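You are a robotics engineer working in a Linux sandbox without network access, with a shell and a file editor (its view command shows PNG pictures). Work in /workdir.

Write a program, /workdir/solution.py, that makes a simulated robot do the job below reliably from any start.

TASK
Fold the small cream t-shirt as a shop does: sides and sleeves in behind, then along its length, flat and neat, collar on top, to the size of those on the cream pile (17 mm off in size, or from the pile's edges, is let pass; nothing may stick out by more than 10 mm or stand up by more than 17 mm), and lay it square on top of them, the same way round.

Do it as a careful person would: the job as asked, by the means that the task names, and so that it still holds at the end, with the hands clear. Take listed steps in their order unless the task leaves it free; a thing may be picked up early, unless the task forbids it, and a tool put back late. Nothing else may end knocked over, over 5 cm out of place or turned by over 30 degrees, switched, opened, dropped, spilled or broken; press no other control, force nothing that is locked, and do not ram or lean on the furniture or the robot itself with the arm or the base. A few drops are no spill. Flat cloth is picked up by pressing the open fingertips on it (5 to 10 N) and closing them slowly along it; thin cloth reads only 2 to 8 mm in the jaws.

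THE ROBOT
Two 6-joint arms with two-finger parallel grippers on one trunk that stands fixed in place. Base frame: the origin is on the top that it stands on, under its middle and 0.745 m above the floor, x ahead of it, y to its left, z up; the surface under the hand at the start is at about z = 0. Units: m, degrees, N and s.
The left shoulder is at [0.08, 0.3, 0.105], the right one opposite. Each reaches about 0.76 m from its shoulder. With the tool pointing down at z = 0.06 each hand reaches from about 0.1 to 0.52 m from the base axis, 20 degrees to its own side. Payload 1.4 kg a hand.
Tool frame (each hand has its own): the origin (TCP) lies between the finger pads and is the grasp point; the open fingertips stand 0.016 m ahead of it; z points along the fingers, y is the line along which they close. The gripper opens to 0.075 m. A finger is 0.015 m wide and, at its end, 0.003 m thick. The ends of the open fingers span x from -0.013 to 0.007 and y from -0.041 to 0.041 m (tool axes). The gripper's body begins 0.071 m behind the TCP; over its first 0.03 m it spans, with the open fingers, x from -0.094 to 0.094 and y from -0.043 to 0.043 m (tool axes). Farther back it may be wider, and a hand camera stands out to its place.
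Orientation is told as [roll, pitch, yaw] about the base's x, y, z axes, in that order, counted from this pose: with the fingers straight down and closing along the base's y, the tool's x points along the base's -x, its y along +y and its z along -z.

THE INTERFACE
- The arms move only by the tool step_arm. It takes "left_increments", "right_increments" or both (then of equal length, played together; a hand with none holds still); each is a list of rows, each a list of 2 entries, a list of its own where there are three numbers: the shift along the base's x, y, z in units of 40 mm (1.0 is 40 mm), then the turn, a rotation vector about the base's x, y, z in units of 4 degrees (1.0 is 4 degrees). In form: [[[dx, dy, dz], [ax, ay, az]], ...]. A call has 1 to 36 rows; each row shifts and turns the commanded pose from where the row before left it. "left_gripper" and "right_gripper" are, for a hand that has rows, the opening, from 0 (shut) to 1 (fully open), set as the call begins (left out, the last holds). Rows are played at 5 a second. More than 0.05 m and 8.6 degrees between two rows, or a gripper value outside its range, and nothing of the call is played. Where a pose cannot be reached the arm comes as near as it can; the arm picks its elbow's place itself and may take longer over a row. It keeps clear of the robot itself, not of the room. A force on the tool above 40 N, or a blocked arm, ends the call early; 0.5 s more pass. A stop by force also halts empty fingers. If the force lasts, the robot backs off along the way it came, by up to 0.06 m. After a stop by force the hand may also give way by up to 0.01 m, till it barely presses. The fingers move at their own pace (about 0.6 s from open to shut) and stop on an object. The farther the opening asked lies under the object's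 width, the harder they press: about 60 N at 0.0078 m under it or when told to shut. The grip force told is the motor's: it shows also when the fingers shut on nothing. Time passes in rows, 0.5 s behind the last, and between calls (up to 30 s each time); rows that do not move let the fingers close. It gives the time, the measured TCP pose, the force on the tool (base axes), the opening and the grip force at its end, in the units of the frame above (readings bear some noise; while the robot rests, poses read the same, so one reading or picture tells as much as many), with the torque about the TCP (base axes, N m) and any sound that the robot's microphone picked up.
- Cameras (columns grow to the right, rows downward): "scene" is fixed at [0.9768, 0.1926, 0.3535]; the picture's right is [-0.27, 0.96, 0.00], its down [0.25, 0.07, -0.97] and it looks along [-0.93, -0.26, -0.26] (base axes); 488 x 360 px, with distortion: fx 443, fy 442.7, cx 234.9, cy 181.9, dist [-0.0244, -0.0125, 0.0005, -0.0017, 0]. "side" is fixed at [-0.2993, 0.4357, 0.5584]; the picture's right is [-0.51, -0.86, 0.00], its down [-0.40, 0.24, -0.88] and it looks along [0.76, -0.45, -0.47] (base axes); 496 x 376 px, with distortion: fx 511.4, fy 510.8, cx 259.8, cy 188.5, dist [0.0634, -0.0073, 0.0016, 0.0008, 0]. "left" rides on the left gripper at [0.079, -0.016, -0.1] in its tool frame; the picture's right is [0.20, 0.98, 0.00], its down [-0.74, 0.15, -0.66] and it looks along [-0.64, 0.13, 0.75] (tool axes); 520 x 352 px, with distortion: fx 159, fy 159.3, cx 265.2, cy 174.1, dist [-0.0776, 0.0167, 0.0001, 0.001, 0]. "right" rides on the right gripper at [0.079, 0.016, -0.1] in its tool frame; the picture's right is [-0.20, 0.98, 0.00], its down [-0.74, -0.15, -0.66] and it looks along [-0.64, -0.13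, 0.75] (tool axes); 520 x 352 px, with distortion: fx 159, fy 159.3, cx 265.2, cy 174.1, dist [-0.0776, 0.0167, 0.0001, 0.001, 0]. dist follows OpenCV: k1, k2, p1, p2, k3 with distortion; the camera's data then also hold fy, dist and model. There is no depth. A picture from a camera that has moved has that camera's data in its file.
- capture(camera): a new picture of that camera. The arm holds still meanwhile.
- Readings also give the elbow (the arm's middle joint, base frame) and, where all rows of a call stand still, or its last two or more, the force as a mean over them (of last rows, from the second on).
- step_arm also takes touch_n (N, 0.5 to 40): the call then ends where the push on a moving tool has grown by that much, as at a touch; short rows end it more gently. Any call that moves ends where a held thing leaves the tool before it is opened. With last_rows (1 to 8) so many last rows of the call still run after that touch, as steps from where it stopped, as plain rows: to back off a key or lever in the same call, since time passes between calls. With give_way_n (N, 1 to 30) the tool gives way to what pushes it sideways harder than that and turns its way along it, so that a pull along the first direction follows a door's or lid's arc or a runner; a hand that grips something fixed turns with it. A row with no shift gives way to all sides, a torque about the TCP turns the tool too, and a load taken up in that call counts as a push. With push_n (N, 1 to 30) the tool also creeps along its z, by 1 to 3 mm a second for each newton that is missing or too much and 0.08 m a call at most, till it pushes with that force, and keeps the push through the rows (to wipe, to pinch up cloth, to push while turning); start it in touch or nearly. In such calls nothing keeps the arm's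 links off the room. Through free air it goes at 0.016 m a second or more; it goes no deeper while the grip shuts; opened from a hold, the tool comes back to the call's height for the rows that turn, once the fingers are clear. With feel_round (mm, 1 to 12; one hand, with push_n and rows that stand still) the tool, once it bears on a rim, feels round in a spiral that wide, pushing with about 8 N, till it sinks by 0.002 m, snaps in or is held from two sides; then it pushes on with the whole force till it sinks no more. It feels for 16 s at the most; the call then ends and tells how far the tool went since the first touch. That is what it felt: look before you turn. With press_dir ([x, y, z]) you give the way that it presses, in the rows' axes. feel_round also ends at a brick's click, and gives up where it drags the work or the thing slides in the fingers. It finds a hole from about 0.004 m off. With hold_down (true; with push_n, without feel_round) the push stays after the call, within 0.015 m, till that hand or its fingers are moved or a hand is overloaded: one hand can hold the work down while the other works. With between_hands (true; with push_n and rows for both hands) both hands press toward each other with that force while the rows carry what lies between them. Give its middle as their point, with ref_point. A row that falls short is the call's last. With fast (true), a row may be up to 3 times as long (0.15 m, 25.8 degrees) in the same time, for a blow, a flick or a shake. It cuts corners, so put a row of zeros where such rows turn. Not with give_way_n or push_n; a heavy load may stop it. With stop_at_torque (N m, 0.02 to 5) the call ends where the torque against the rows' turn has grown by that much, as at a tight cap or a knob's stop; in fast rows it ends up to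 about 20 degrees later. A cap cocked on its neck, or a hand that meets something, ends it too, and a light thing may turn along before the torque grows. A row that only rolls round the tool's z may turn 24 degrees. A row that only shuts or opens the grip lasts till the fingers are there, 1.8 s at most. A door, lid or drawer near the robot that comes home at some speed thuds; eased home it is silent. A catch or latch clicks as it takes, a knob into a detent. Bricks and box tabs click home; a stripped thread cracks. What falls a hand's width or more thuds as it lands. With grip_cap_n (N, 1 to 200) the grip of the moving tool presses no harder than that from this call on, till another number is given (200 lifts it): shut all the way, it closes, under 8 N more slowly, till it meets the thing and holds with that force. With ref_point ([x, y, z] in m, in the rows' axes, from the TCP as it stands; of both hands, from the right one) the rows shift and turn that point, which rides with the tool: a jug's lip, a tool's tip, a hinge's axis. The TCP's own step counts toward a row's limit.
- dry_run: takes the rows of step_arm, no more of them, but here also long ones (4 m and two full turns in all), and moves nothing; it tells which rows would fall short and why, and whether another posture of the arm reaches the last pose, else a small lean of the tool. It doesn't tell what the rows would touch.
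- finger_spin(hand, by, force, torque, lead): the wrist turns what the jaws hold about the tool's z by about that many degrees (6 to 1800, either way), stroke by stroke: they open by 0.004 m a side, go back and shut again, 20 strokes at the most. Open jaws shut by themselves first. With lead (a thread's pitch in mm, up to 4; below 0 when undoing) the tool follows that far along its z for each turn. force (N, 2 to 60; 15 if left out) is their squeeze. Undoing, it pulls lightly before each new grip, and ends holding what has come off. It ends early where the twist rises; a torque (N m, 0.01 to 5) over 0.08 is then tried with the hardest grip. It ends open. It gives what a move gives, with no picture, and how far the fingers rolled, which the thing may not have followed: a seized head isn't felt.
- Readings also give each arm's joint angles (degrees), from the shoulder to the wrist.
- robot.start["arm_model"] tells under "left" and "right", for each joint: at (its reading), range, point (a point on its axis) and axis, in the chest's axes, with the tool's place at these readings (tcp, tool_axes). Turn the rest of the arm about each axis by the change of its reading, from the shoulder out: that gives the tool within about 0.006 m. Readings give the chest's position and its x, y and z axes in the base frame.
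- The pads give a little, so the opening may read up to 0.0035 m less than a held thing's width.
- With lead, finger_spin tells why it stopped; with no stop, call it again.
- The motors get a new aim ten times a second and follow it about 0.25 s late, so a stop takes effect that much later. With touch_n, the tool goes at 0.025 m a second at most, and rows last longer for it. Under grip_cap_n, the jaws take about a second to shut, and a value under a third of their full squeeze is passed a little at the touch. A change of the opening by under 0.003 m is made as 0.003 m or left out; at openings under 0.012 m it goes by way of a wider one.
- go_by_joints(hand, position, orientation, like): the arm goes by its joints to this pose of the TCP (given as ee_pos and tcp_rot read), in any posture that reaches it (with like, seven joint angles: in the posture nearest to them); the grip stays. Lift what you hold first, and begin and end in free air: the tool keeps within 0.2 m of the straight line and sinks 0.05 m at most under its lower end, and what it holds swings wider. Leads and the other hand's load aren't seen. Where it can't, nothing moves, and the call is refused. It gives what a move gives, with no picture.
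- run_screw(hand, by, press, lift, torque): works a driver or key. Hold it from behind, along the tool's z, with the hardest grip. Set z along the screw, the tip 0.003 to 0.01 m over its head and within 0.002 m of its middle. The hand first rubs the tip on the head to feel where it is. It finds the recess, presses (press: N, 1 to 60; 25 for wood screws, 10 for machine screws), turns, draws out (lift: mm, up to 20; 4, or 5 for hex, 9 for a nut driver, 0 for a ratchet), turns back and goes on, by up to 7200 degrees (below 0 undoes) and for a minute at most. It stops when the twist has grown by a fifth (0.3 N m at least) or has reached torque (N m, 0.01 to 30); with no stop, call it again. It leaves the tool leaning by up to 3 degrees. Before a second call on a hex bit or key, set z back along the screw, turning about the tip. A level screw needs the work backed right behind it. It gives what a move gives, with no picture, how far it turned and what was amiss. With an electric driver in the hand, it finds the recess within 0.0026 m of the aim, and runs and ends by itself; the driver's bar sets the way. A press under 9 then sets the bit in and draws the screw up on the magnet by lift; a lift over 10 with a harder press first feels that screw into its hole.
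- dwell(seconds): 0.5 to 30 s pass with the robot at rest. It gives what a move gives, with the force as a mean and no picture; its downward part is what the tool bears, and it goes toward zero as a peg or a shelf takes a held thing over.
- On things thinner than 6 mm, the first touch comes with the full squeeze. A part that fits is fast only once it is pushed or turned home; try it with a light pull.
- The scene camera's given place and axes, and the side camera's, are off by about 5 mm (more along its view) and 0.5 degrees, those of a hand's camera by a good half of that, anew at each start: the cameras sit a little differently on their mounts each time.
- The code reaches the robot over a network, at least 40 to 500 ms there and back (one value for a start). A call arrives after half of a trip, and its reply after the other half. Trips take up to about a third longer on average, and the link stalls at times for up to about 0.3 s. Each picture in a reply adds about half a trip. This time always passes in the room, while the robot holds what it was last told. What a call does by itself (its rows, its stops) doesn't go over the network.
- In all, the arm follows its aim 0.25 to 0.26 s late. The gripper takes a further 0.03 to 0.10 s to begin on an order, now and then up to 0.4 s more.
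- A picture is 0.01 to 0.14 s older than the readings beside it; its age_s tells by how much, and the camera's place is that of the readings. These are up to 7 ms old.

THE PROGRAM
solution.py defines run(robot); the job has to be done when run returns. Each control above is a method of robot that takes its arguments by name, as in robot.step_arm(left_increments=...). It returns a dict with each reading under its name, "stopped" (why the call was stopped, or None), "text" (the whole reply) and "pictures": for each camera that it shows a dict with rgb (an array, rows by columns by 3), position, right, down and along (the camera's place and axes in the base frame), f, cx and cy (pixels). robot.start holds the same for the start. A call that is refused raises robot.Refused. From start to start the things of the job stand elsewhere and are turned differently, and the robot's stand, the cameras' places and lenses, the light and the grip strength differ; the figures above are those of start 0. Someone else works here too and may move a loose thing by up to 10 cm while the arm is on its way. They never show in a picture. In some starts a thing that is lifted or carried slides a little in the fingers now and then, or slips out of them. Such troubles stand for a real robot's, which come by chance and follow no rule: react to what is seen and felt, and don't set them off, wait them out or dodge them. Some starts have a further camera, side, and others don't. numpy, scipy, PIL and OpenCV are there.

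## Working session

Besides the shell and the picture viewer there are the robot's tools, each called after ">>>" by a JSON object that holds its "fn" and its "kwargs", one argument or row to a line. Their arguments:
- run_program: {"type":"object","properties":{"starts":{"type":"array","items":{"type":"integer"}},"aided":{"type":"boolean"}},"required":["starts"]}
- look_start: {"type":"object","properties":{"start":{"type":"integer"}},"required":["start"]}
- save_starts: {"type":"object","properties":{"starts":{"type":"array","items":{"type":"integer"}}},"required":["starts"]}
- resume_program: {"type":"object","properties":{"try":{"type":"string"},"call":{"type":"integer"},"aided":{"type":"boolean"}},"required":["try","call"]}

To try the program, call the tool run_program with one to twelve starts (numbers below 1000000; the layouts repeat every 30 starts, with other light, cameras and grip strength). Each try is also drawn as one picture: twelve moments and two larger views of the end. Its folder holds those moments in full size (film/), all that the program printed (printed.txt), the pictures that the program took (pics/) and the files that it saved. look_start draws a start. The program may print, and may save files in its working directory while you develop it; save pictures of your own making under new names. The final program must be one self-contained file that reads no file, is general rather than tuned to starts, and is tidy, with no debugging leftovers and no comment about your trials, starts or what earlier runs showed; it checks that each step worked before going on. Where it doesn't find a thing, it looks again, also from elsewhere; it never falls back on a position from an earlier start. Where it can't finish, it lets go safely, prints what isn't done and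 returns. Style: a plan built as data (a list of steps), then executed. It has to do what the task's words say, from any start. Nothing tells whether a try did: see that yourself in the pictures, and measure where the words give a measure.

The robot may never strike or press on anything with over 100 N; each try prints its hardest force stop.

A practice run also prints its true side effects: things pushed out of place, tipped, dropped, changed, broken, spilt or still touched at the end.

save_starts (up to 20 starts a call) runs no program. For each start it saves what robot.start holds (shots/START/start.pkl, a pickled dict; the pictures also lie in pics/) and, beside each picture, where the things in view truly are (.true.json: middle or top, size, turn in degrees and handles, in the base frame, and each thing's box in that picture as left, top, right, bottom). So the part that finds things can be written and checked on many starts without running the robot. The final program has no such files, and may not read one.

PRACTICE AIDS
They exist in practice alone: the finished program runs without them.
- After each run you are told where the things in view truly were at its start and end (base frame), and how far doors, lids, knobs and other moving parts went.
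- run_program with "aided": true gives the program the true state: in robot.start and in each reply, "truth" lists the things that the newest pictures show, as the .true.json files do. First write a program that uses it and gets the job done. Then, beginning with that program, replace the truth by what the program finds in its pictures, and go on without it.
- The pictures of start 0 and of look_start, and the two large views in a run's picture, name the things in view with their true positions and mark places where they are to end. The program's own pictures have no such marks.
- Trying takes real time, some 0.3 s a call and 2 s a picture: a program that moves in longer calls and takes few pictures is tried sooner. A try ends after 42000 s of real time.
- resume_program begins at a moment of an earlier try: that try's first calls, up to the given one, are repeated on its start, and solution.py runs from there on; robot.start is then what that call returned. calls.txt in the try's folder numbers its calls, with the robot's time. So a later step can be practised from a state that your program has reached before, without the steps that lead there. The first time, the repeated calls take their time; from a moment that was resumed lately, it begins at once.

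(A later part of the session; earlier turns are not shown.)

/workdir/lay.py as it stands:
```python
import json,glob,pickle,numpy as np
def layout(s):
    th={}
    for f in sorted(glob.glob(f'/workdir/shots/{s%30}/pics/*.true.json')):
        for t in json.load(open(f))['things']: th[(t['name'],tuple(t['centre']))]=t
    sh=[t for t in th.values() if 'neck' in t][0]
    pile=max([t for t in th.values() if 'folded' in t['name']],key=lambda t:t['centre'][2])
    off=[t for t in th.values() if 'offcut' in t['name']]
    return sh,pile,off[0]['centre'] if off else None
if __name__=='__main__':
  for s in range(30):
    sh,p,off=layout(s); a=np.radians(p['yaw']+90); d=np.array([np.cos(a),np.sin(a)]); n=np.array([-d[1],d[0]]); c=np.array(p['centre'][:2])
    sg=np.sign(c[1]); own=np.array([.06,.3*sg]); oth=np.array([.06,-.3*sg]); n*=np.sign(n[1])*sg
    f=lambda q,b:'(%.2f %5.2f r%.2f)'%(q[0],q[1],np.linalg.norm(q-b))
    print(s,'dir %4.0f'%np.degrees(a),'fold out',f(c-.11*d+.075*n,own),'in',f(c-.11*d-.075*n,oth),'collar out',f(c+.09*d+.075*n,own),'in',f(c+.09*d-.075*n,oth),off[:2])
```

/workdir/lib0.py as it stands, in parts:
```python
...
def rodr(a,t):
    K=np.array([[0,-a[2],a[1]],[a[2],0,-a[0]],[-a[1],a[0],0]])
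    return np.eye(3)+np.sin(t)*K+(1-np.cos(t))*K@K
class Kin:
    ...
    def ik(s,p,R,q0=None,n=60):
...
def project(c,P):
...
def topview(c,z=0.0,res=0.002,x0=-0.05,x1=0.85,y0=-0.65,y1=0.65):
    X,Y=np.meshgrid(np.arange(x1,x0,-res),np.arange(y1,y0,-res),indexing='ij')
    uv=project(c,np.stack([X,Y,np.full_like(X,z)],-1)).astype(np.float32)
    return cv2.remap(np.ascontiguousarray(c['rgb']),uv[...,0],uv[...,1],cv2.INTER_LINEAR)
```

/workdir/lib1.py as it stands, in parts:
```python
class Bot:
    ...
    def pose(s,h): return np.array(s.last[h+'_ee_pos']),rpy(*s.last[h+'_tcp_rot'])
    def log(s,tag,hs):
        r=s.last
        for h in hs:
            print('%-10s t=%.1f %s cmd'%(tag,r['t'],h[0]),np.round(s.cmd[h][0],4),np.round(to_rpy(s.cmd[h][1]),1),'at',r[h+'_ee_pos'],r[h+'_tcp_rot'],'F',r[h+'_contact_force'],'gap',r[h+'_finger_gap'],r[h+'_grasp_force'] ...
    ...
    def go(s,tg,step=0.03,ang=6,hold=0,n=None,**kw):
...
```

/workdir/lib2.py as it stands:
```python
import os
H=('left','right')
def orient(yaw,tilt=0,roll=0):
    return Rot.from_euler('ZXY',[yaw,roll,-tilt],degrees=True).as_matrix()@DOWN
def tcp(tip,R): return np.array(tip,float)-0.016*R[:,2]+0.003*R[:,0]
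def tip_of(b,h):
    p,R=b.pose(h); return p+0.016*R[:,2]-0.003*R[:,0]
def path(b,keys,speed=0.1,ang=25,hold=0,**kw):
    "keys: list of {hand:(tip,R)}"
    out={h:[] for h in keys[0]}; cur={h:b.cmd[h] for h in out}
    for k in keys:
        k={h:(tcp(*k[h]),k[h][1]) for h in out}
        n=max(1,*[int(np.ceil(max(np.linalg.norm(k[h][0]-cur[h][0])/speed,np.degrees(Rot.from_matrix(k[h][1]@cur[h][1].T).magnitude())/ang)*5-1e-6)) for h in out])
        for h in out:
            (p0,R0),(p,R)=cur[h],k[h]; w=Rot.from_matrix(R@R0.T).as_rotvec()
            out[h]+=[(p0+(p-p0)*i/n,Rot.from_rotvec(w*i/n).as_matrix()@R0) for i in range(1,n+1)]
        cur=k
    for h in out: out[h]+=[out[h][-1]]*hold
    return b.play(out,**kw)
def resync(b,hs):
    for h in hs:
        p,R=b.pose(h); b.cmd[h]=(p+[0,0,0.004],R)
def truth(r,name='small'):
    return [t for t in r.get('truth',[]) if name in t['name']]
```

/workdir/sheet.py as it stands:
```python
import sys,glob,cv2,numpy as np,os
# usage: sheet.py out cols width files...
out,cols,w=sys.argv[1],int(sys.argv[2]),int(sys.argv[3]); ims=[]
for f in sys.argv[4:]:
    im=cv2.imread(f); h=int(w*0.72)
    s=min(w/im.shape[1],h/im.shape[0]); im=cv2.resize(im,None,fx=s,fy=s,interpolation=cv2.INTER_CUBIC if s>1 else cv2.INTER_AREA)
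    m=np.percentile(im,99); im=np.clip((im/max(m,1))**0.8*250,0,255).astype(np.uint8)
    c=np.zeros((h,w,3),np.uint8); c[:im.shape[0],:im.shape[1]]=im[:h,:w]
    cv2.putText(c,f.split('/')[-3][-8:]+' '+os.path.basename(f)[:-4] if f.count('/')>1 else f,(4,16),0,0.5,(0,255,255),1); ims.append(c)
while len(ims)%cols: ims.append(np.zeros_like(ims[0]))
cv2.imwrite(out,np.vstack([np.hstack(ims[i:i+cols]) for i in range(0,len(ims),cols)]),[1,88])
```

View /workdir/v/a.jpg

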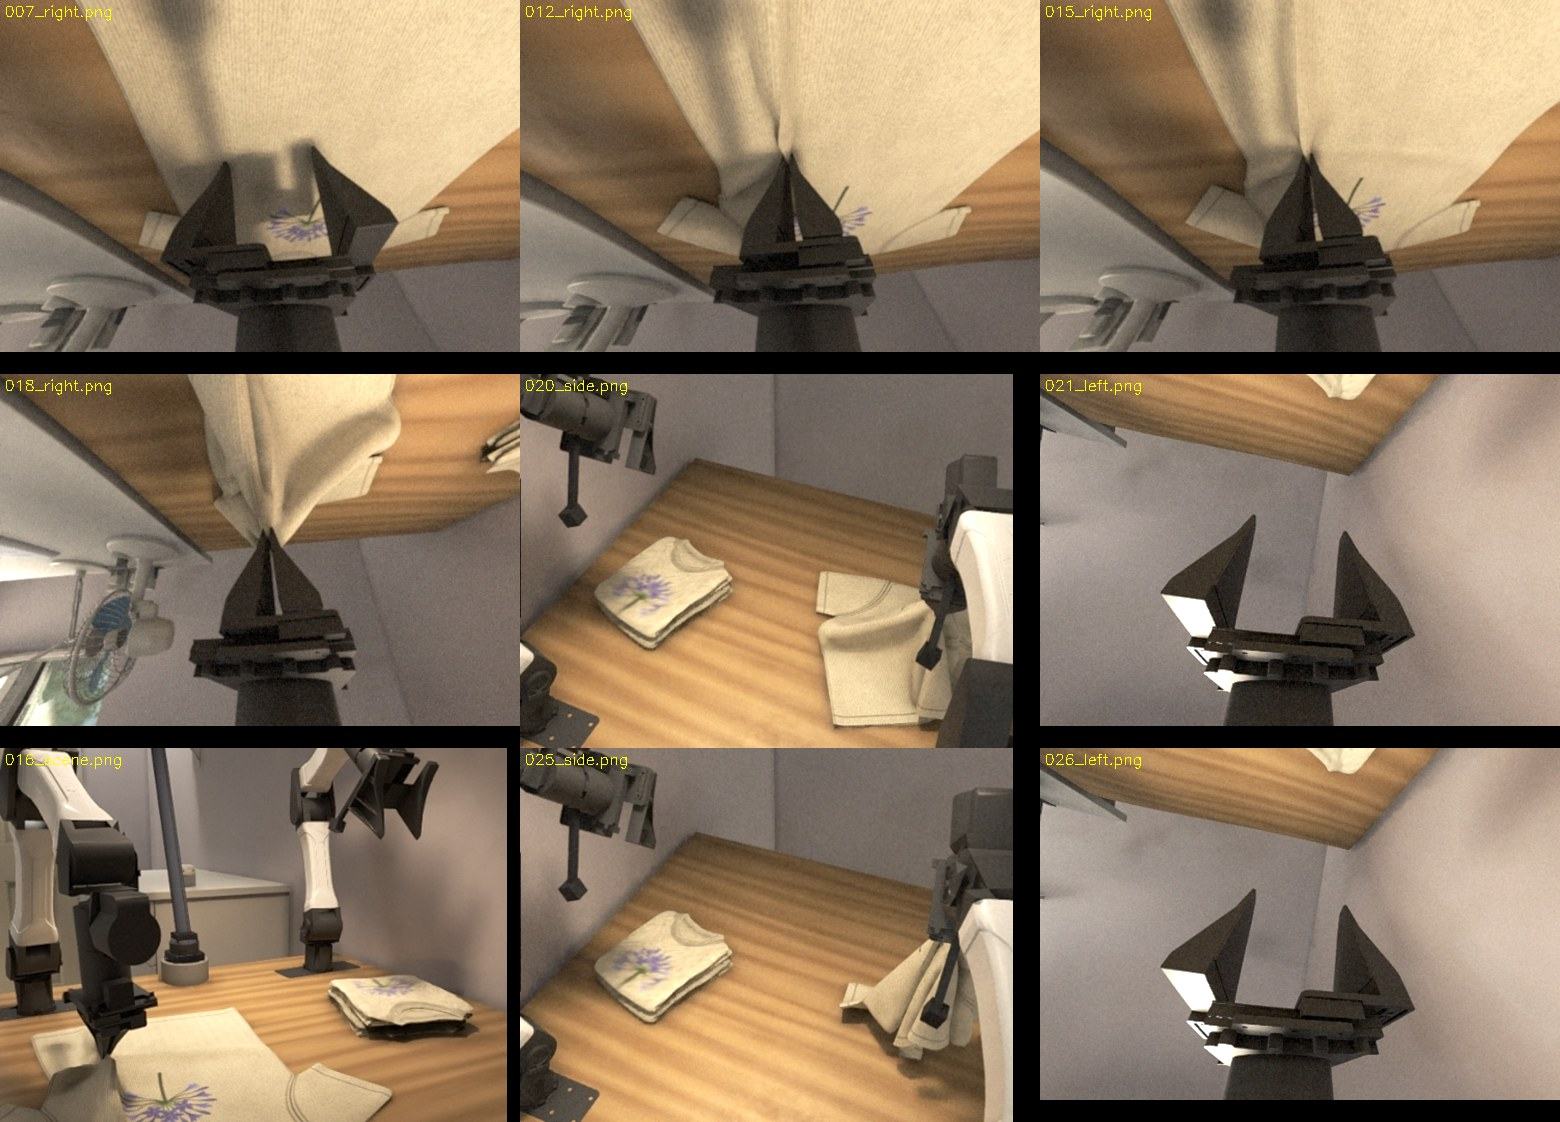

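```bash
cd /workdir; grep -E '^(lift|sweep|open|off)' runs/006_start25/printed.txt | cut -c1-400; cat runs/006_start25/calls.txt | tr '\n' ';'; cd runs/006_start25/pics; ls *.png | tr '\n' ' '; python3 ../../../sheet.py /workdir/v/a.jpg 4 400 $(ls *.png | sed -n 5,20p)
```

```text
lift       t=14.6 r cmd [ 0.5673 -0.1183  0.1792] [  0.  -45.   -4.4] at [0.5685, -0.1159, 0.1569] [-0.2, -42.9, -3.8] F [1.5, 1.5, 0.8] gap 0.0031 59.2  wall 1606
lift       t=14.6 l cmd [ 0.1973 -0.0833  0.1845] [-25.    0.   -4.4] at [0.2039, -0.0796, 0.1767] [-22.8, -0.3, -3.7] F [1.0, -0.5, -1.2] gap 0.0031 58.8  wall 1606
sweep      t=16.8 r cmd [ 0.5734 -0.0385  0.0992] [  0.  -45.   -4.4] at [0.5655, -0.0468, 0.085] [-1.6, -42.1, -1.8] F [-3.5, -1.2, -1.1] gap 0.0031 59.0  wall 1642
sweep      t=16.8 l cmd [ 0.2033 -0.0048  0.105 ] [-20.    0.   -4.4] at [0.2027, -0.0045, 0.1094] [-18.9, 0.5, -3.0] F [1.4, -2.1, -0.9] gap 0.0031 59.1  wall 1642
sweep      t=18.8 r cmd [0.5815 0.0611 0.0249] [ -0.  -42.   -4.4] at [0.5851, 0.0357, 0.0404] [1.6, -43.2, -4.6] F [-2.6, -0.6, 0.3] gap 0.0031 58.5  wall 1665
sweep      t=18.8 l cmd [0.2105 0.0895 0.031 ] [ 0.   0.  -4.4] at [0.2133, 0.0576, 0.0568] [-3.6, -1.9, -3.4] F [1.0, -0.3, 0.4] gap 0.0031 59.3  wall 1665
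open       t=20.5 l cmd [0.2105 0.0895 0.031 ] [ 0.   0.  -4.4] at [0.21, 0.0633, 0.0561] [-2.2, -1.2, -3.6] F [-0.9, 0.7, 0.5] gap 0.026 0.1  wall 1679
open       t=20.5 r cmd [0.5815 0.0611 0.0249] [ -0.  -42.   -4.4] at [0.5834, 0.0342, 0.0376] [0.7, -42.8, -4.4] F [-1.7, -1.4, 0.6] gap 0.026 0.0  wall 1679
off        t=21.3 r cmd [0.5825 0.0811 0.1292] [  0.  -45.   -4.4] at [0.5828, 0.0339, 0.0375] [0.5, -42.7, -4.3] F [-2.0, -0.4, -0.3] gap 0.026 0.1  wall 1683
off        t=21.3 l cmd [0.2124 0.1135 0.1355] [-15.    0.   -4.4] at [0.2072, 0.0723, 0.0573] [-0.7, 0.1, -3.7] F [0.5, -0.6, -0.1] gap 0.026 0.0  wall 1683
1 2.6 s step_arm;2 4.4 s step_arm;3 4.4 s capture;4 4.5 s capture;5 6.7 s step_arm;6 10.5 s step_arm;7 10.6 s capture;8 10.7 s capture;9 12.1 s step_arm;10 14.6 s step_arm;11 14.7 s capture;12 14.8 s capture;13 14.9 s capture;14 15.0 s capture;15 16.8 s step_arm;16 16.9 s capture;17 17.0 s capture;18 18.8 s step_arm;19 18.9 s capture;20 18.9 s capture;21 19.1 s capture;22 19.1 s capture;23 20.5 s step_arm;24 21.3 s step_arm;25 21.4 s capture;26 25.4 s step_arm;27 25.5 s capture;28 25.6 s capture;29 25.7 s capture;30 25.8 s capture;000_left.png 000_right.png 000_scene.png 000_side.png 003_left.png 004_right.png 008_left.png 009_right.png 013_left.png 014_right.png 015_scene.png 016_side.png 018_left.png 019_scene.png 021_left.png 022_right.png 023_scene.png 024_side.png 027_left.png 030_left.png 031_right.png 032_scene.png 033_side.png 
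```

View /workdir/v/a.jpg

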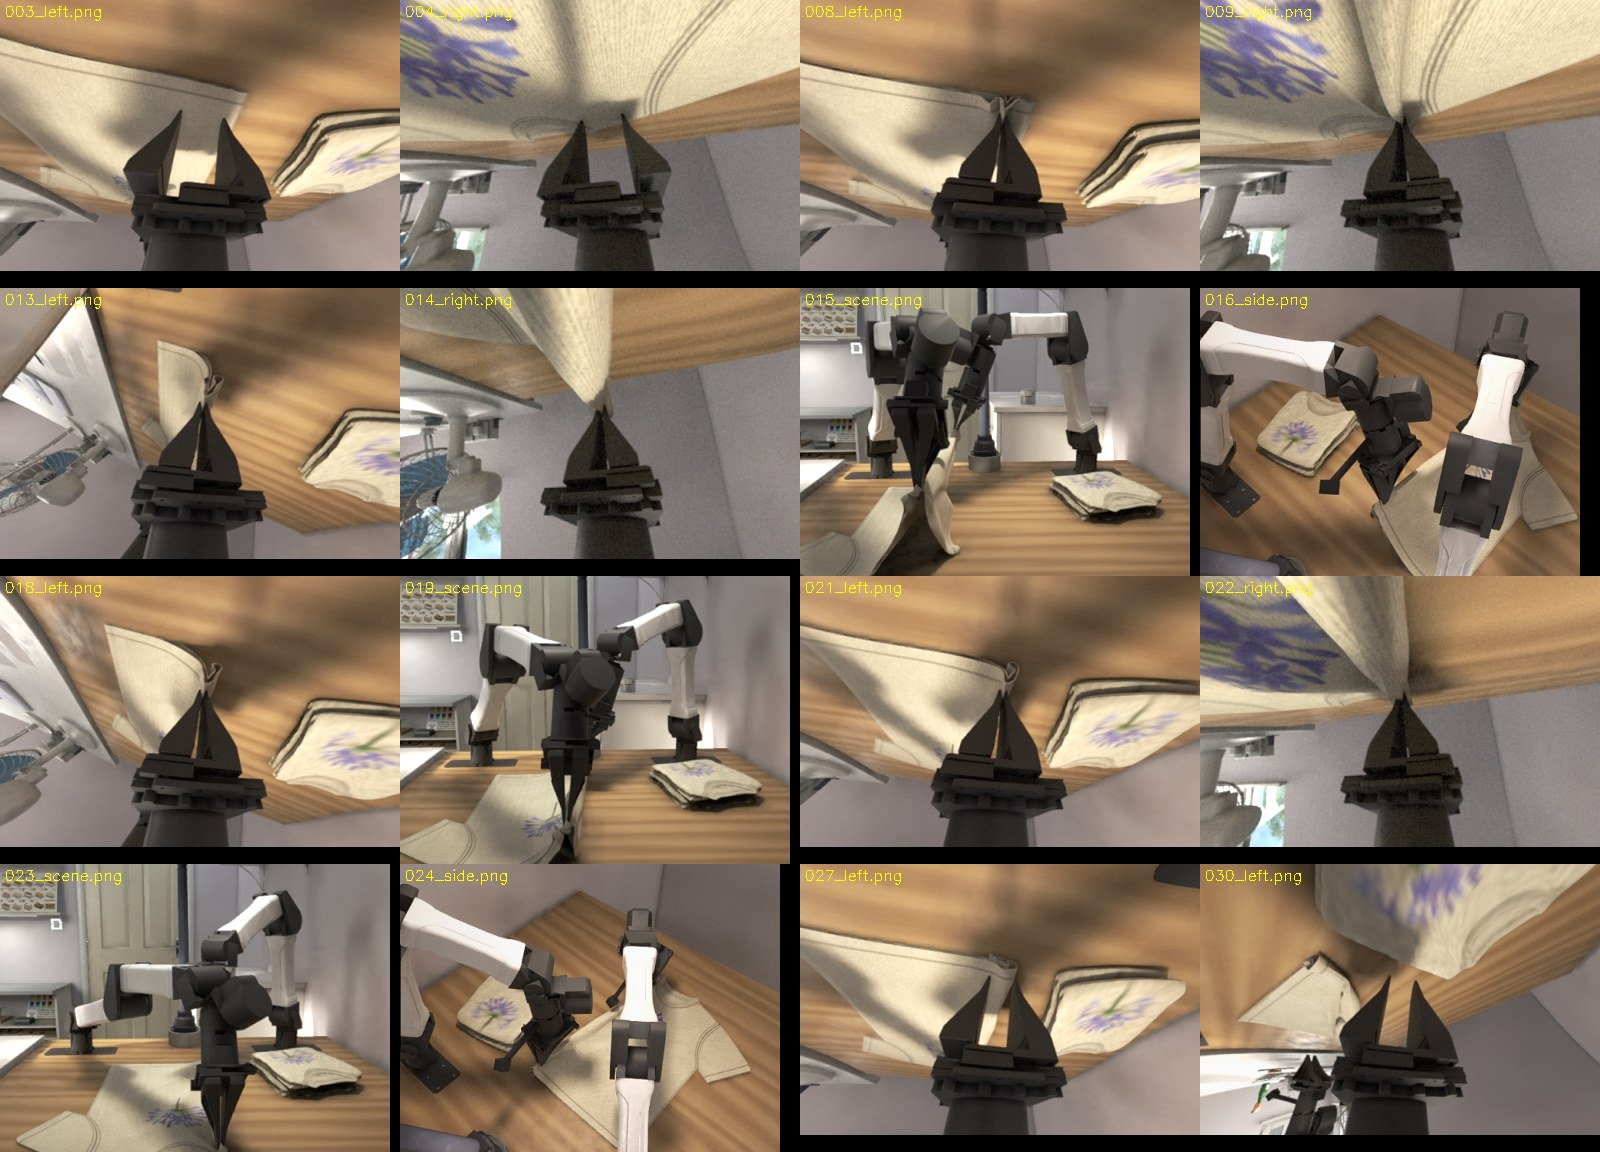

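```bash
cd /workdir; cat > e4.py <<'E'
def run(robot):
    b=Bot(robot); b.log=lambda *a:None
    S=int(os.getcwd().split('start')[-1]); rng=np.random.default_rng(S)
    K={h:Kin(robot.start,h) for h in H}
    t=truth(robot.start)[0]; C=np.array(t['centre']); recs=[]
    home={h:b.cmd[h] for h in H}
    def rows(h,p,R):
        p0,R0=b.cmd[h]; return [[((np.array(p)-p0)/0.04).tolist(),(Rot.from_matrix(R@R0.T).as_rotvec(degrees=True)/4).tolist()]]
    park={'left':(np.array([0.3,0.36,0.2]),orient(0,25)),'right':(np.array([0.3,-0.36,0.2]),orient(0,25))}
    b.go(park,hold=1)
    for h in H:
        sg=1 if h=='left' else -1; n=0
        while n<22:
            p=np.array([rng.uniform(0.2,0.55),sg*rng.uniform(-0.1,0.3),rng.uniform(0.09,0.25)])
            az=np.degrees(np.arctan2(p[1]-0.3*sg,p[0]-0.06))
            R=orient(az,rng.uniform(0,35),rng.uniform(-20,20))@rodr(np.array([0,0,1.]),np.radians(rng.uniform(-100,100)))
            q,e=K[h].ik(p,R)
            if e>1e-3 or (np.minimum(q-K[h].rng[:,0],K[h].rng[:,1]-q)<0.06).any() or np.hypot(p[0]-.06,p[1]-.3*sg)<0.2: continue
            cam=p+R@[0.079,0,-0.1]; d=R.T@(C-cam); d/=np.linalg.norm(d)
            if d@np.array([-0.3,0,0.95])<0.86: continue
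            if 'every row' not in robot.dry_run(**{h+'_increments':rows(h,p,R)})['text']: continue
            r=b.go({h:(p,R)},hold=3,step=0.035,ang=7,grip={h:0.0 if n%2 else 0.6})
            if np.linalg.norm(b.pose(h)[0]-p)>0.02: print('off',r['text'].split('\n')[-1]); resync(b,[h])
            r=robot.capture(camera=h); n+=1
            recs.append(dict(h=h,cmd=(p,R),pic=r['pictures'][h],r={k:v for k,v in b.last.items() if k not in('pictures','truth')},cap={k:v for k,v in r.items() if k!='pictures'}))
        b.go({h:park[h]},hold=1)
    pickle.dump(dict(recs=recs,start=robot.start),open('cal.pkl','wb'))
    # self-collision samples
    out=[]
    for i in range(350):
        tg={}
        if i%3==0:
            h=H[i%2]; sg=1 if h=='left' else -1
            while 1:
                if i%4<2: a=rng.uniform(-1.4,1.2)*sg; rr=rng.uniform(0.07,0.2); p=np.array([0.06+rr*np.cos(a),0.3*sg+rr*np.sin(a),rng.uniform(0.02,0.2)])
                elif i%8<6: p=np.array([rng.uniform(0.05,0.2),rng.uniform(-0.1,0.1),rng.uniform(0.02,0.2)])
                else: p=np.array([rng.uniform(0.1,0.25),-sg*rng.uniform(0.1,0.3),rng.uniform(0.04,0.15)])
                az=np.degrees(np.arctan2(p[1]-0.3*sg,p[0]-0.06))
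                R=orient(az,rng.uniform(-25,50),rng.uniform(-30,30))@rodr(np.array([0,0,1.]),np.radians(rng.uniform(-100,100)))
                q,e=K[h].ik(p,R)
                if e<1e-3 and (np.minimum(q-K[h].rng[:,0],K[h].rng[:,1]-q)>0.06).all(): break
            tg[h]=(p,R,q)
        else:
            while len(tg)<2:
                tg={}; c=np.array([rng.uniform(0.25,0.45),rng.uniform(-0.25,0.25),rng.uniform(0.03,0.2)]); a=rng.uniform(-1.7,1.7); L=rng.uniform(0.07,0.2)
                for h,sg in (('left',1),('right',-1)):
                    p=c+sg*L*np.array([np.sin(a),np.cos(a),0]); az=np.degrees(np.arctan2(p[1]-0.3*sg,p[0]-0.06))
                    R=orient(az,rng.uniform(0,55),rng.uniform(-25,25))@rodr(np.array([0,0,1.]),np.radians(rng.uniform(-100,100)))
                    q,e=K[h].ik(p,R)
                    if e<1e-3 and (np.minimum(q-K[h].rng[:,0],K[h].rng[:,1]-q)>0.06).all() and np.hypot(p[0]-.06,p[1]-.3*sg)>0.2: tg[h]=(p,R,q)
        r=robot.dry_run(**{h+'_increments':rows(h,*v[:2]) for h,v in tg.items()})
        out.append((tg,r['text']))
    pickle.dump(dict(out=out,cmd=b.cmd,last={k:v for k,v in b.last.items() if k!='pictures'}),open('dry.pkl','wb'))
    print('done')
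E
cat lib0.py lib1.py lib2.py e4.py > solution.py
```

```text
(no output)
```

>>> {"fn": "run_program", "kwargs": {
  "starts": [18,26,12,48],
  "aided": true
}}

```text
start 18: the program ran to its end; ended at 195 s after 485 calls; force stops 0; side effects: none; picture: runs/007_start18/film.png
truly, at the start (base frame, m): small cream t-shirt middle [0.374, -0.066, 0.002], its own corners (two of the hem, then the upper outer ends) [[0.127, 0.075, 0.002], [0.161, -0.256, 0.002], [0.514, -0.306, 0.003], [0.462, 0.196, 0.003]], the middle of its top edge [0.576, -0.046, 0.002], 100% lying open; folded cream t-shirt middle [0.275, 0.348, 0.031], turned -90.0 degrees; folded cream t-shirt middle [0.274, 0.339, 0.01], turned -92.0 degrees; paper offcut middle [0.23, -0.53, 0.015], its own corners [[0.173, -0.495, 0.015], [0.168, -0.555, 0.015], [0.287, -0.565, 0.015], [0.292, -0.505, 0.015]], 100% lying open; desk fan middle [0.652, -0.545, 0.215], turned -20.0 degrees; desk fan speed dial middle [0.628, -0.611, 0.062], turned to 0.0 degrees (shut 0.0, open 120.0); desk fan vanes middle [0.637, -0.585, 0.28], turned to 0.0 degrees (shut 0.0, open 180.0); blank watercolour sheet middle [0.245, -0.68, 0.015], its own corners [[0.155, -0.625, 0.015], [0.161, -0.744, 0.015], [0.335, -0.735, 0.015], [0.329, -0.616, 0.015]], 100% lying open
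truly, at the end (base frame, m): small cream t-shirt middle [0.374, -0.066, 0.002], its own corners (two of the hem, then the upper outer ends) [[0.127, 0.075, 0.002], [0.161, -0.256, 0.002], [0.514, -0.306, 0.003], [0.462, 0.196, 0.003]], the middle of its top edge [0.576, -0.046, 0.002], 100% lying open; folded cream t-shirt middle [0.275, 0.348, 0.031], turned -90.0 degrees; folded cream t-shirt middle [0.274, 0.339, 0.01], turned -92.0 degrees; paper offcut middle [0.23, -0.53, 0.015], its own corners [[0.173, -0.495, 0.015], [0.168, -0.555, 0.015], [0.287, -0.565, 0.015], [0.292, -0.505, 0.015]], 100% lying open; blank watercolour sheet middle [0.245, -0.68, 0.015], its own corners [[0.155, -0.625, 0.015], [0.161, -0.744, 0.015], [0.335, -0.735, 0.015], [0.329, -0.616, 0.015]], 100% lying open; desk fan middle [0.652, -0.545, 0.215], turned -20.0 degrees; desk fan vanes middle [0.637, -0.585, 0.28], turned to 0.0 degrees (shut 0.0, open 180.0); desk fan speed dial middle [0.628, -0.611, 0.062], turned to 0.0 degrees (shut 0.0, open 120.0)
truly, parts that move: desk fan speed dial turns from 0 (shut) to 120 (open) degrees: 0 at the start, 0 to 0 on the way, 0 at the end; desk fan vanes turns from 0 (shut) to 180 (open) degrees: 0 at the start, 0 to 0 on the way, 0 at the end
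done

start 26: the program ran to its end; ended at 212 s after 486 calls; force stops 0; side effects: none; picture: runs/007_start26/film.png
truly, at the start (base frame, m): small cream t-shirt middle [0.399, -0.06, 0.002], its own corners (two of the hem, then the upper outer ends) [[0.171, 0.111, 0.002], [0.164, -0.222, 0.002], [0.509, -0.315, 0.003], [0.518, 0.189, 0.003]], the middle of its top edge [0.602, -0.064, 0.002], 100% lying open; folded cream t-shirt middle [0.292, 0.306, 0.031], turned -85.0 degrees; folded cream t-shirt middle [0.294, 0.301, 0.01], turned -87.0 degrees; paper offcut middle [0.23, -0.53, 0.015], its own corners [[0.173, -0.495, 0.015], [0.168, -0.555, 0.015], [0.287, -0.565, 0.015], [0.292, -0.505, 0.015]], 100% lying open; desk fan middle [0.652, -0.545, 0.215], turned -20.0 degrees; desk fan speed dial middle [0.628, -0.611, 0.062], turned to 0.0 degrees (shut 0.0, open 120.0); desk fan vanes middle [0.637, -0.585, 0.28], turned to 0.0 degrees (shut 0.0, open 180.0); blank watercolour sheet middle [0.245, -0.68, 0.015], its own corners [[0.155, -0.625, 0.015], [0.161, -0.744, 0.015], [0.335, -0.735, 0.015], [0.329, -0.616, 0.015]], 100% lying open
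truly, at the end (base frame, m): small cream t-shirt middle [0.399, -0.06, 0.002], its own corners (two of the hem, then the upper outer ends) [[0.171, 0.111, 0.002], [0.164, -0.222, 0.002], [0.509, -0.315, 0.003], [0.518, 0.189, 0.003]], the middle of its top edge [0.602, -0.064, 0.002], 100% lying open; folded cream t-shirt middle [0.292, 0.306, 0.031], turned -85.0 degrees; folded cream t-shirt middle [0.294, 0.301, 0.01], turned -87.0 degrees; paper offcut middle [0.23, -0.53, 0.015], its own corners [[0.173, -0.495, 0.015], [0.168, -0.555, 0.015], [0.287, -0.565, 0.015], [0.292, -0.505, 0.015]], 100% lying open; blank watercolour sheet middle [0.245, -0.68, 0.015], its own corners [[0.155, -0.625, 0.015], [0.161, -0.744, 0.015], [0.335, -0.735, 0.015], [0.329, -0.616, 0.015]], 100% lying open; desk fan middle [0.652, -0.545, 0.215], turned -20.0 degrees; desk fan vanes middle [0.637, -0.585, 0.28], turned to 0.0 degrees (shut 0.0, open 180.0); desk fan speed dial middle [0.628, -0.611, 0.062], turned to 0.0 degrees (shut 0.0, open 120.0)
truly, parts that move: desk fan speed dial turns from 0 (shut) to 120 (open) degrees: 0 at the start, 0 to 0 on the way, 0 at the end; desk fan vanes turns from 0 (shut) to 180 (open) degrees: 0 at the start, 0 to 0 on the way, 0 at the end
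done

start 12: the program ran to its end; ended at 288 s after 485 calls; force stops 0; side effects: none; picture: runs/007_start12/film.png
truly, at the start (base frame, m): small cream t-shirt middle [0.319, 0.065, 0.002], its own corners (two of the hem, then the upper outer ends) [[0.552, -0.1, 0.002], [0.549, 0.233, 0.002], [0.202, 0.316, 0.003], [0.206, -0.188, 0.003]], the middle of its top edge [0.116, 0.064, 0.002], 100% lying open; folded cream t-shirt middle [0.375, -0.373, 0.031], turned 98.0 degrees; folded cream t-shirt middle [0.373, -0.37, 0.01], turned 96.0 degrees; paper offcut middle [0.37, 0.53, 0.015], its own corners [[0.427, 0.495, 0.015], [0.432, 0.555, 0.015], [0.313, 0.565, 0.015], [0.308, 0.505, 0.015]], 100% lying open; blank watercolour sheet middle [0.355, 0.68, 0.015], its own corners [[0.445, 0.625, 0.015], [0.439, 0.744, 0.015], [0.265, 0.735, 0.015], [0.271, 0.616, 0.015]], 100% lying open
truly, at the end (base frame, m): small cream t-shirt middle [0.319, 0.065, 0.002], its own corners (two of the hem, then the upper outer ends) [[0.552, -0.1, 0.002], [0.549, 0.233, 0.002], [0.202, 0.316, 0.003], [0.206, -0.188, 0.003]], the middle of its top edge [0.116, 0.064, 0.002], 100% lying open; folded cream t-shirt middle [0.375, -0.373, 0.031], turned 98.0 degrees; folded cream t-shirt middle [0.373, -0.37, 0.01], turned 96.0 degrees; paper offcut middle [0.37, 0.53, 0.015], its own corners [[0.427, 0.495, 0.015], [0.432, 0.555, 0.015], [0.313, 0.565, 0.015], [0.308, 0.505, 0.015]], 100% lying open; desk fan middle [-0.052, 0.545, 0.215], turned 160.0 degrees
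truly, parts that move: desk fan vanes turns from 0 (shut) to 180 (open) degrees: 0 at the start, 0 to 0 on the way, 0 at the end; desk fan speed dial turns from 0 (shut) to 120 (open) degrees: 0 at the start, 0 to 0 on the way, 0 at the end
done

start 48: the program ran to its end; ended at 184 s after 486 calls; force stops 0; side effects: none; picture: runs/007_start48/film.png
truly, at the start (base frame, m): small cream t-shirt middle [0.374, -0.066, 0.002], its own corners (two of the hem, then the upper outer ends) [[0.127, 0.075, 0.002], [0.161, -0.256, 0.002], [0.514, -0.306, 0.003], [0.462, 0.196, 0.003]], the middle of its top edge [0.576, -0.046, 0.002], 100% lying open; folded cream t-shirt middle [0.275, 0.348, 0.031], turned -90.0 degrees; folded cream t-shirt middle [0.274, 0.339, 0.01], turned -92.0 degrees; paper offcut middle [0.23, -0.53, 0.015], its own corners [[0.173, -0.495, 0.015], [0.168, -0.555, 0.015], [0.287, -0.565, 0.015], [0.292, -0.505, 0.015]], 100% lying open; desk fan middle [0.652, -0.545, 0.215], turned -20.0 degrees; desk fan vanes middle [0.637, -0.585, 0.28], turned to 0.0 degrees (shut 0.0, open 180.0); blank watercolour sheet middle [0.245, -0.68, 0.015], its own corners [[0.155, -0.625, 0.015], [0.161, -0.744, 0.015], [0.335, -0.735, 0.015], [0.329, -0.616, 0.015]], 100% lying open
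truly, at the end (base frame, m): small cream t-shirt middle [0.374, -0.066, 0.002], its own corners (two of the hem, then the upper outer ends) [[0.127, 0.075, 0.002], [0.161, -0.256, 0.002], [0.514, -0.306, 0.003], [0.462, 0.196, 0.003]], the middle of its top edge [0.576, -0.046, 0.002], 100% lying open; folded cream t-shirt middle [0.275, 0.348, 0.031], turned -90.0 degrees; folded cream t-shirt middle [0.274, 0.339, 0.01], turned -92.0 degrees; paper offcut middle [0.23, -0.53, 0.015], its own corners [[0.173, -0.495, 0.015], [0.168, -0.555, 0.015], [0.287, -0.565, 0.015], [0.292, -0.505, 0.015]], 100% lying open; blank watercolour sheet middle [0.245, -0.68, 0.015], its own corners [[0.155, -0.625, 0.015], [0.161, -0.744, 0.015], [0.335, -0.735, 0.015], [0.329, -0.616, 0.015]], 100% lying open; desk fan middle [0.652, -0.545, 0.215], turned -20.0 degrees; desk fan vanes middle [0.637, -0.585, 0.28], turned to 0.0 degrees (shut 0.0, open 180.0); desk fan speed dial middle [0.628, -0.611, 0.062], turned to 0.0 degrees (shut 0.0, open 120.0)
truly, parts that move: desk fan vanes turns from 0 (shut) to 180 (open) degrees: 0 at the start, 0 to 0 on the way, 0 at the end; desk fan speed dial turns from 0 (shut) to 120 (open) degrees: 0 at the start, 0 to 0 on the way, 0 at the end
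done
```

```bash
cd /workdir; cat > a1.py <<'E'
from lib0 import *
import re,collections
cnt=collections.Counter()
for s in (18,26,12,48):
    d=pickle.load(open(f'runs/007_start{s}/dry.pkl','rb'))
    for tg,t in d['out']: cnt[(len(tg),re.sub(r'[-\d.]+','#',t)[:260])]+=1
for k,v in cnt.most_common(22): print(v,k)
d=pickle.load(open('runs/007_start18/cal.pkl','rb'))
ims=[cv2.resize(r['pic']['rgb'],(390,264)) for r in d['recs'][::3][:8]]
tv=[cv2.resize(topview(r['pic'],res=0.003,x0=0,x1=0.75,y0=-0.55,y1=0.55),(390,264)) for r in d['recs'][::3][:8]]
cv2.imwrite('v/a.jpg',np.vstack([np.hstack(ims[:4]),np.hstack(tv[:4]),np.hstack(ims[4:]),np.hstack(tv[4:])])[:,:,::-1])
E
python3 a1.py
```

```text
870 (2, 'every row is in reach')
375 (1, 'every row is in reach')
36 (2, 'left hand would fall short: row # (row #: the arm would meet the other arm; short by # m and # degrees; another posture of the arm reaches the last pose)\nright hand would fall short: row # (row #: the arm would meet the other arm; short by # m and # degrees; a')
35 (1, "right hand would fall short: row # (row #: the arm would meet the robot's body; short by # m and # degrees; no clear posture reaches the last pose from here; it does with the tool turned by [#, #, #] degrees about the base axes)")
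29 (1, "left hand would fall short: row # (row #: the arm would meet the robot's body; short by # m and # degrees; no clear posture reaches the last pose from here; it does with the tool turned by [#, #, #] degrees about the base axes)")
10 (1, "left hand would fall short: row # (row #: the arm would meet the robot's body; short by # m and # degrees; no clear posture reaches the last pose from here)")
10 (2, 'left hand would fall short: row # (row #: the arm would meet the other arm; short by # m and # degrees; another posture of the arm reaches the last pose)')
6 (1, "right hand would fall short: row # (row #: the arm would meet the robot's body; short by # m and # degrees; no clear posture reaches the last pose from here)")
4 (2, "right hand would fall short: row # (row #: the arm would meet the robot's body; short by # m and # degrees; another posture of the arm reaches the last pose)")
4 (2, "left hand would fall short: row # (row #: the arm would meet the robot's body; short by # m and # degrees; another posture of the arm reaches the last pose)")
4 (1, 'left hand would fall short: row # (row #: the arm would meet the other arm; short by # m and # degrees; no clear posture reaches the last pose from here; it does with the tool turned by [#, #, #] degrees about the base axes)')
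3 (1, 'right hand would fall short: row # (row #: the arm would meet the other arm; short by # m and # degrees; no clear posture reaches the last pose from here; it does with the tool turned by [#, #, #] degrees about the base axes)')
3 (2, 'right hand would fall short: row # (row #: the arm would meet the other arm; short by # m and # degrees; another posture of the arm reaches the last pose)')
2 (2, "left hand would fall short: row # (row #: the arm would meet the robot's body; short by # m and # degrees; no clear posture reaches the last pose from here; it does with the tool turned by [#, #, #] degrees about the base axes)")
2 (1, "left hand would fall short: row # (row #: the arm would meet the robot's body; short by # m and # degrees; another posture of the arm reaches the last pose)")
2 (2, "right hand would fall short: row # (row #: the arm would meet the robot's body; short by # m and # degrees; no clear posture reaches the last pose from here; it does with the tool turned by [#, #, #] degrees about the base axes)")
2 (1, "right hand would fall short: row # (row #: the arm would meet the robot's body; short by # m and # degrees; another posture of the arm reaches the last pose)")
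1 (1, 'right hand would fall short: row # (row #: the arm would meet the other arm; short by # m and # degrees; no clear posture reaches the last pose from here)')
1 (2, 'left hand would fall short: row # (row #: the arm would meet the other arm; short by # m and # degrees; no clear posture reaches the last pose from here; it does with the tool turned by [#, #, #] degrees about the base axes)\nright hand would fall short: row # ')
1 (1, 'left hand would fall short: row # (row #: joint # at its end (# is at the shoulder); short by # m and # degrees; no clear posture reaches the last pose from here)')
```

View /workdir/v/a.jpg

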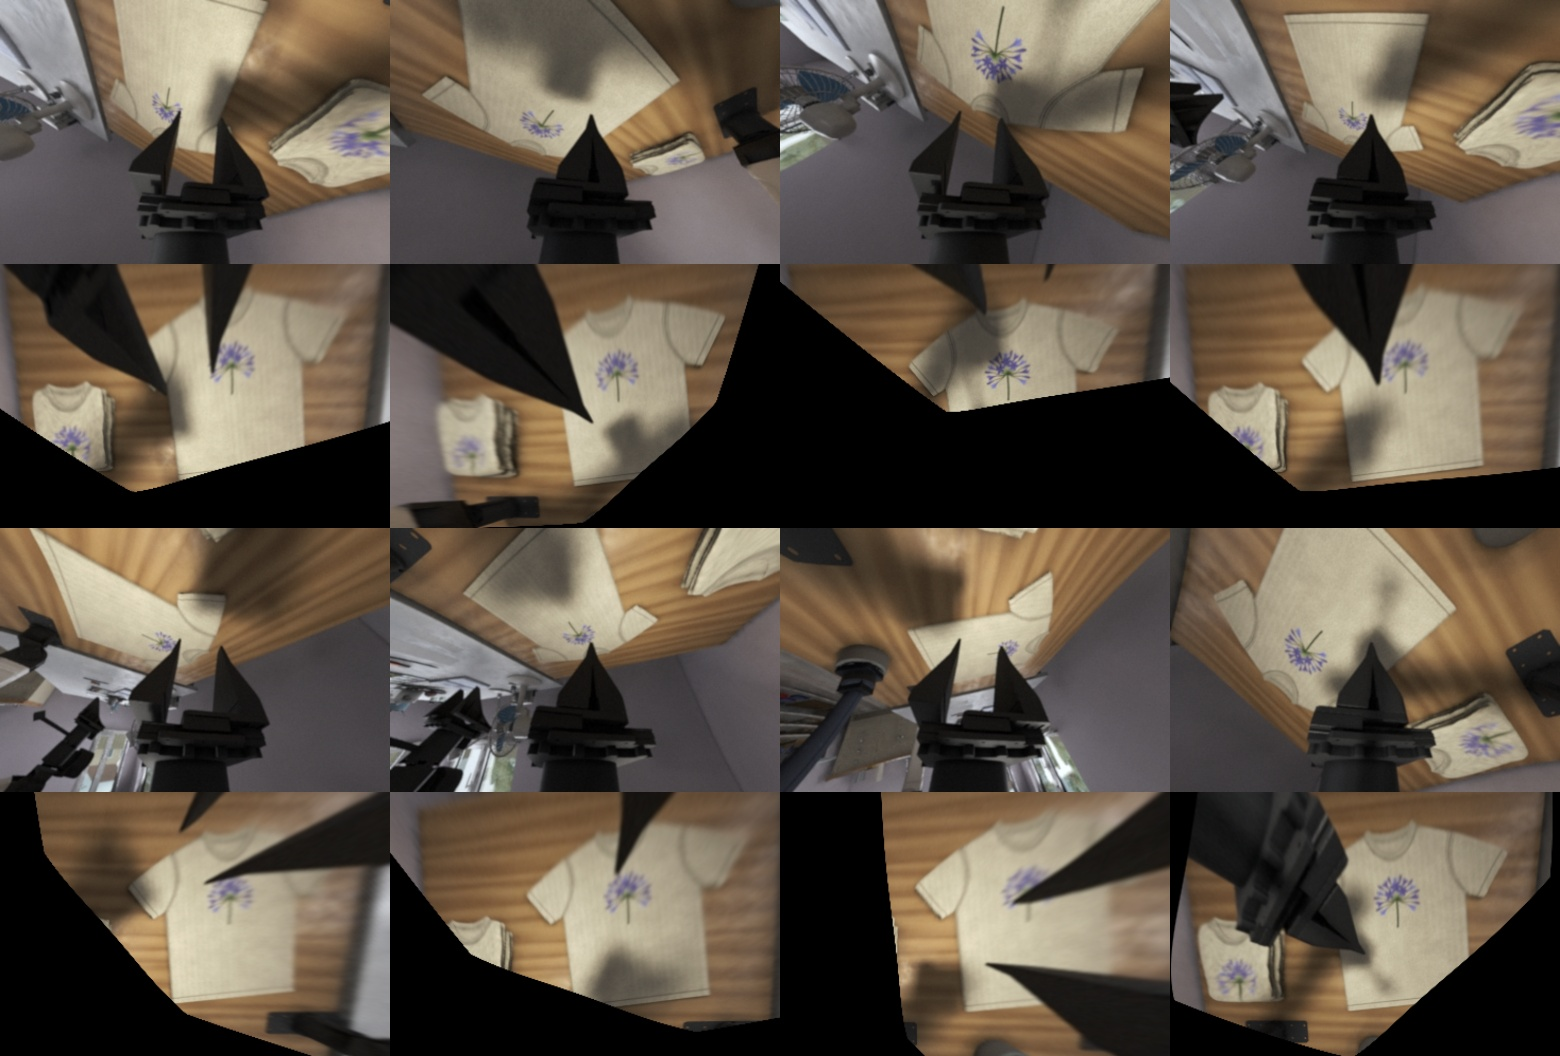

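```bash
cd /workdir; cat > a2.py <<'E'
from lib0 import *
def sframe(t):
    c=np.array(t['own_corners']); N=np.array(t['neck']); v=(c[0]+c[1])/2-N; v[2]=0; v/=np.linalg.norm(v)
    return N,np.array([-v[1],v[0],0]),v
def sview(c,fr,res=0.001):
    N,u,v=fr
    V,U=np.meshgrid(np.arange(-0.05,0.48,res),np.arange(-0.3,0.3,res),indexing='ij')
    uv=project(c,N+U[...,None]*u+V[...,None]*v).astype(np.float32)
    return cv2.remap(np.ascontiguousarray(c['rgb']),uv[...,0],uv[...,1],cv2.INTER_CUBIC)
if __name__=='__main__':
    d=pickle.load(open('runs/007_start18/cal.pkl','rb'))
    t=[t for t in d['start']['truth'] if 'neck' in t][0]; fr=sframe(t)
    print([(np.round((np.array(c)-fr[0])@fr[1],4),np.round((np.array(c)-fr[0])@fr[2],4)) for c in t['own_corners']])
    a=sview(d['recs'][21]['pic'],fr); b=sview(d['recs'][6]['pic'],fr)
    f=a.astype(float)+1; ch=np.log(f[...,0]/f[...,2]); ch=np.clip((ch-0.1)*250,0,255).astype(np.uint8)
    im=np.hstack([a,b,np.dstack([ch]*3)])[:,:,::-1].copy()
    for k in (0,600):
        for x in range(0,600,50): cv2.line(im,(k+x,0),(k+x,530),(255,0,0) if x==300 else (90,90,90),1)
        for y in range(0,530,50): cv2.line(im,(k,y),(k+600,y),(255,0,0) if y==50 else (90,90,90),1)
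    cv2.imwrite('v/a.png',im)
E
python3 a2.py
```

```text
[(np.float64(-0.1664), np.float64(0.4342)), (np.float64(0.1664), np.float64(0.4343)), (np.float64(0.2523), np.float64(0.0883)), (np.float64(-0.2524), np.float64(0.0886))]
```

View /workdir/v/a.png

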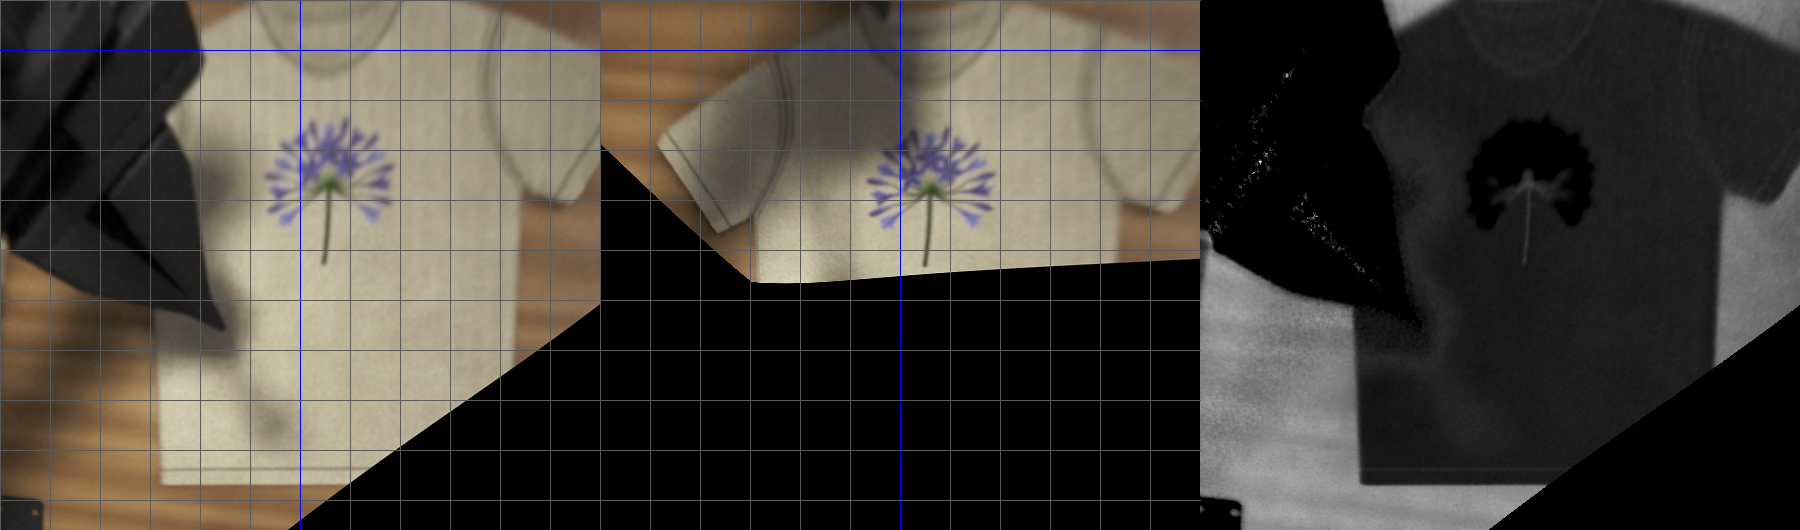

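```bash
cd /workdir; cat > a3.py <<'E'
from a2 import *
from lay import layout
ims=[]
for s,c in ((0,'scene'),(29,'scene'),(6,'side'),(1,'side'),(20,'scene'),(4,'side')):
    st=pickle.load(open(f'shots/{s}/start.pkl','rb')); fr=sframe(layout(s)[0])
    im=sview(st['pictures'][c],fr)[:,:,::-1].copy(); im=np.clip(im*(230/np.percentile(im,99)),0,255).astype(np.uint8)
    for x in range(0,600,50): cv2.line(im,(x,0),(x,530),(255,0,0) if x==300 else (90,90,90),1)
    for y in range(0,530,50): cv2.line(im,(0,y),(600,y),(255,0,0) if y==50 else (90,90,90),1)
    ims.append(im)
cv2.imwrite('v/a.jpg',np.vstack([np.hstack(ims[:3]),np.hstack(ims[3:])]))
E
python3 a3.py
```

```text
(no output)
```

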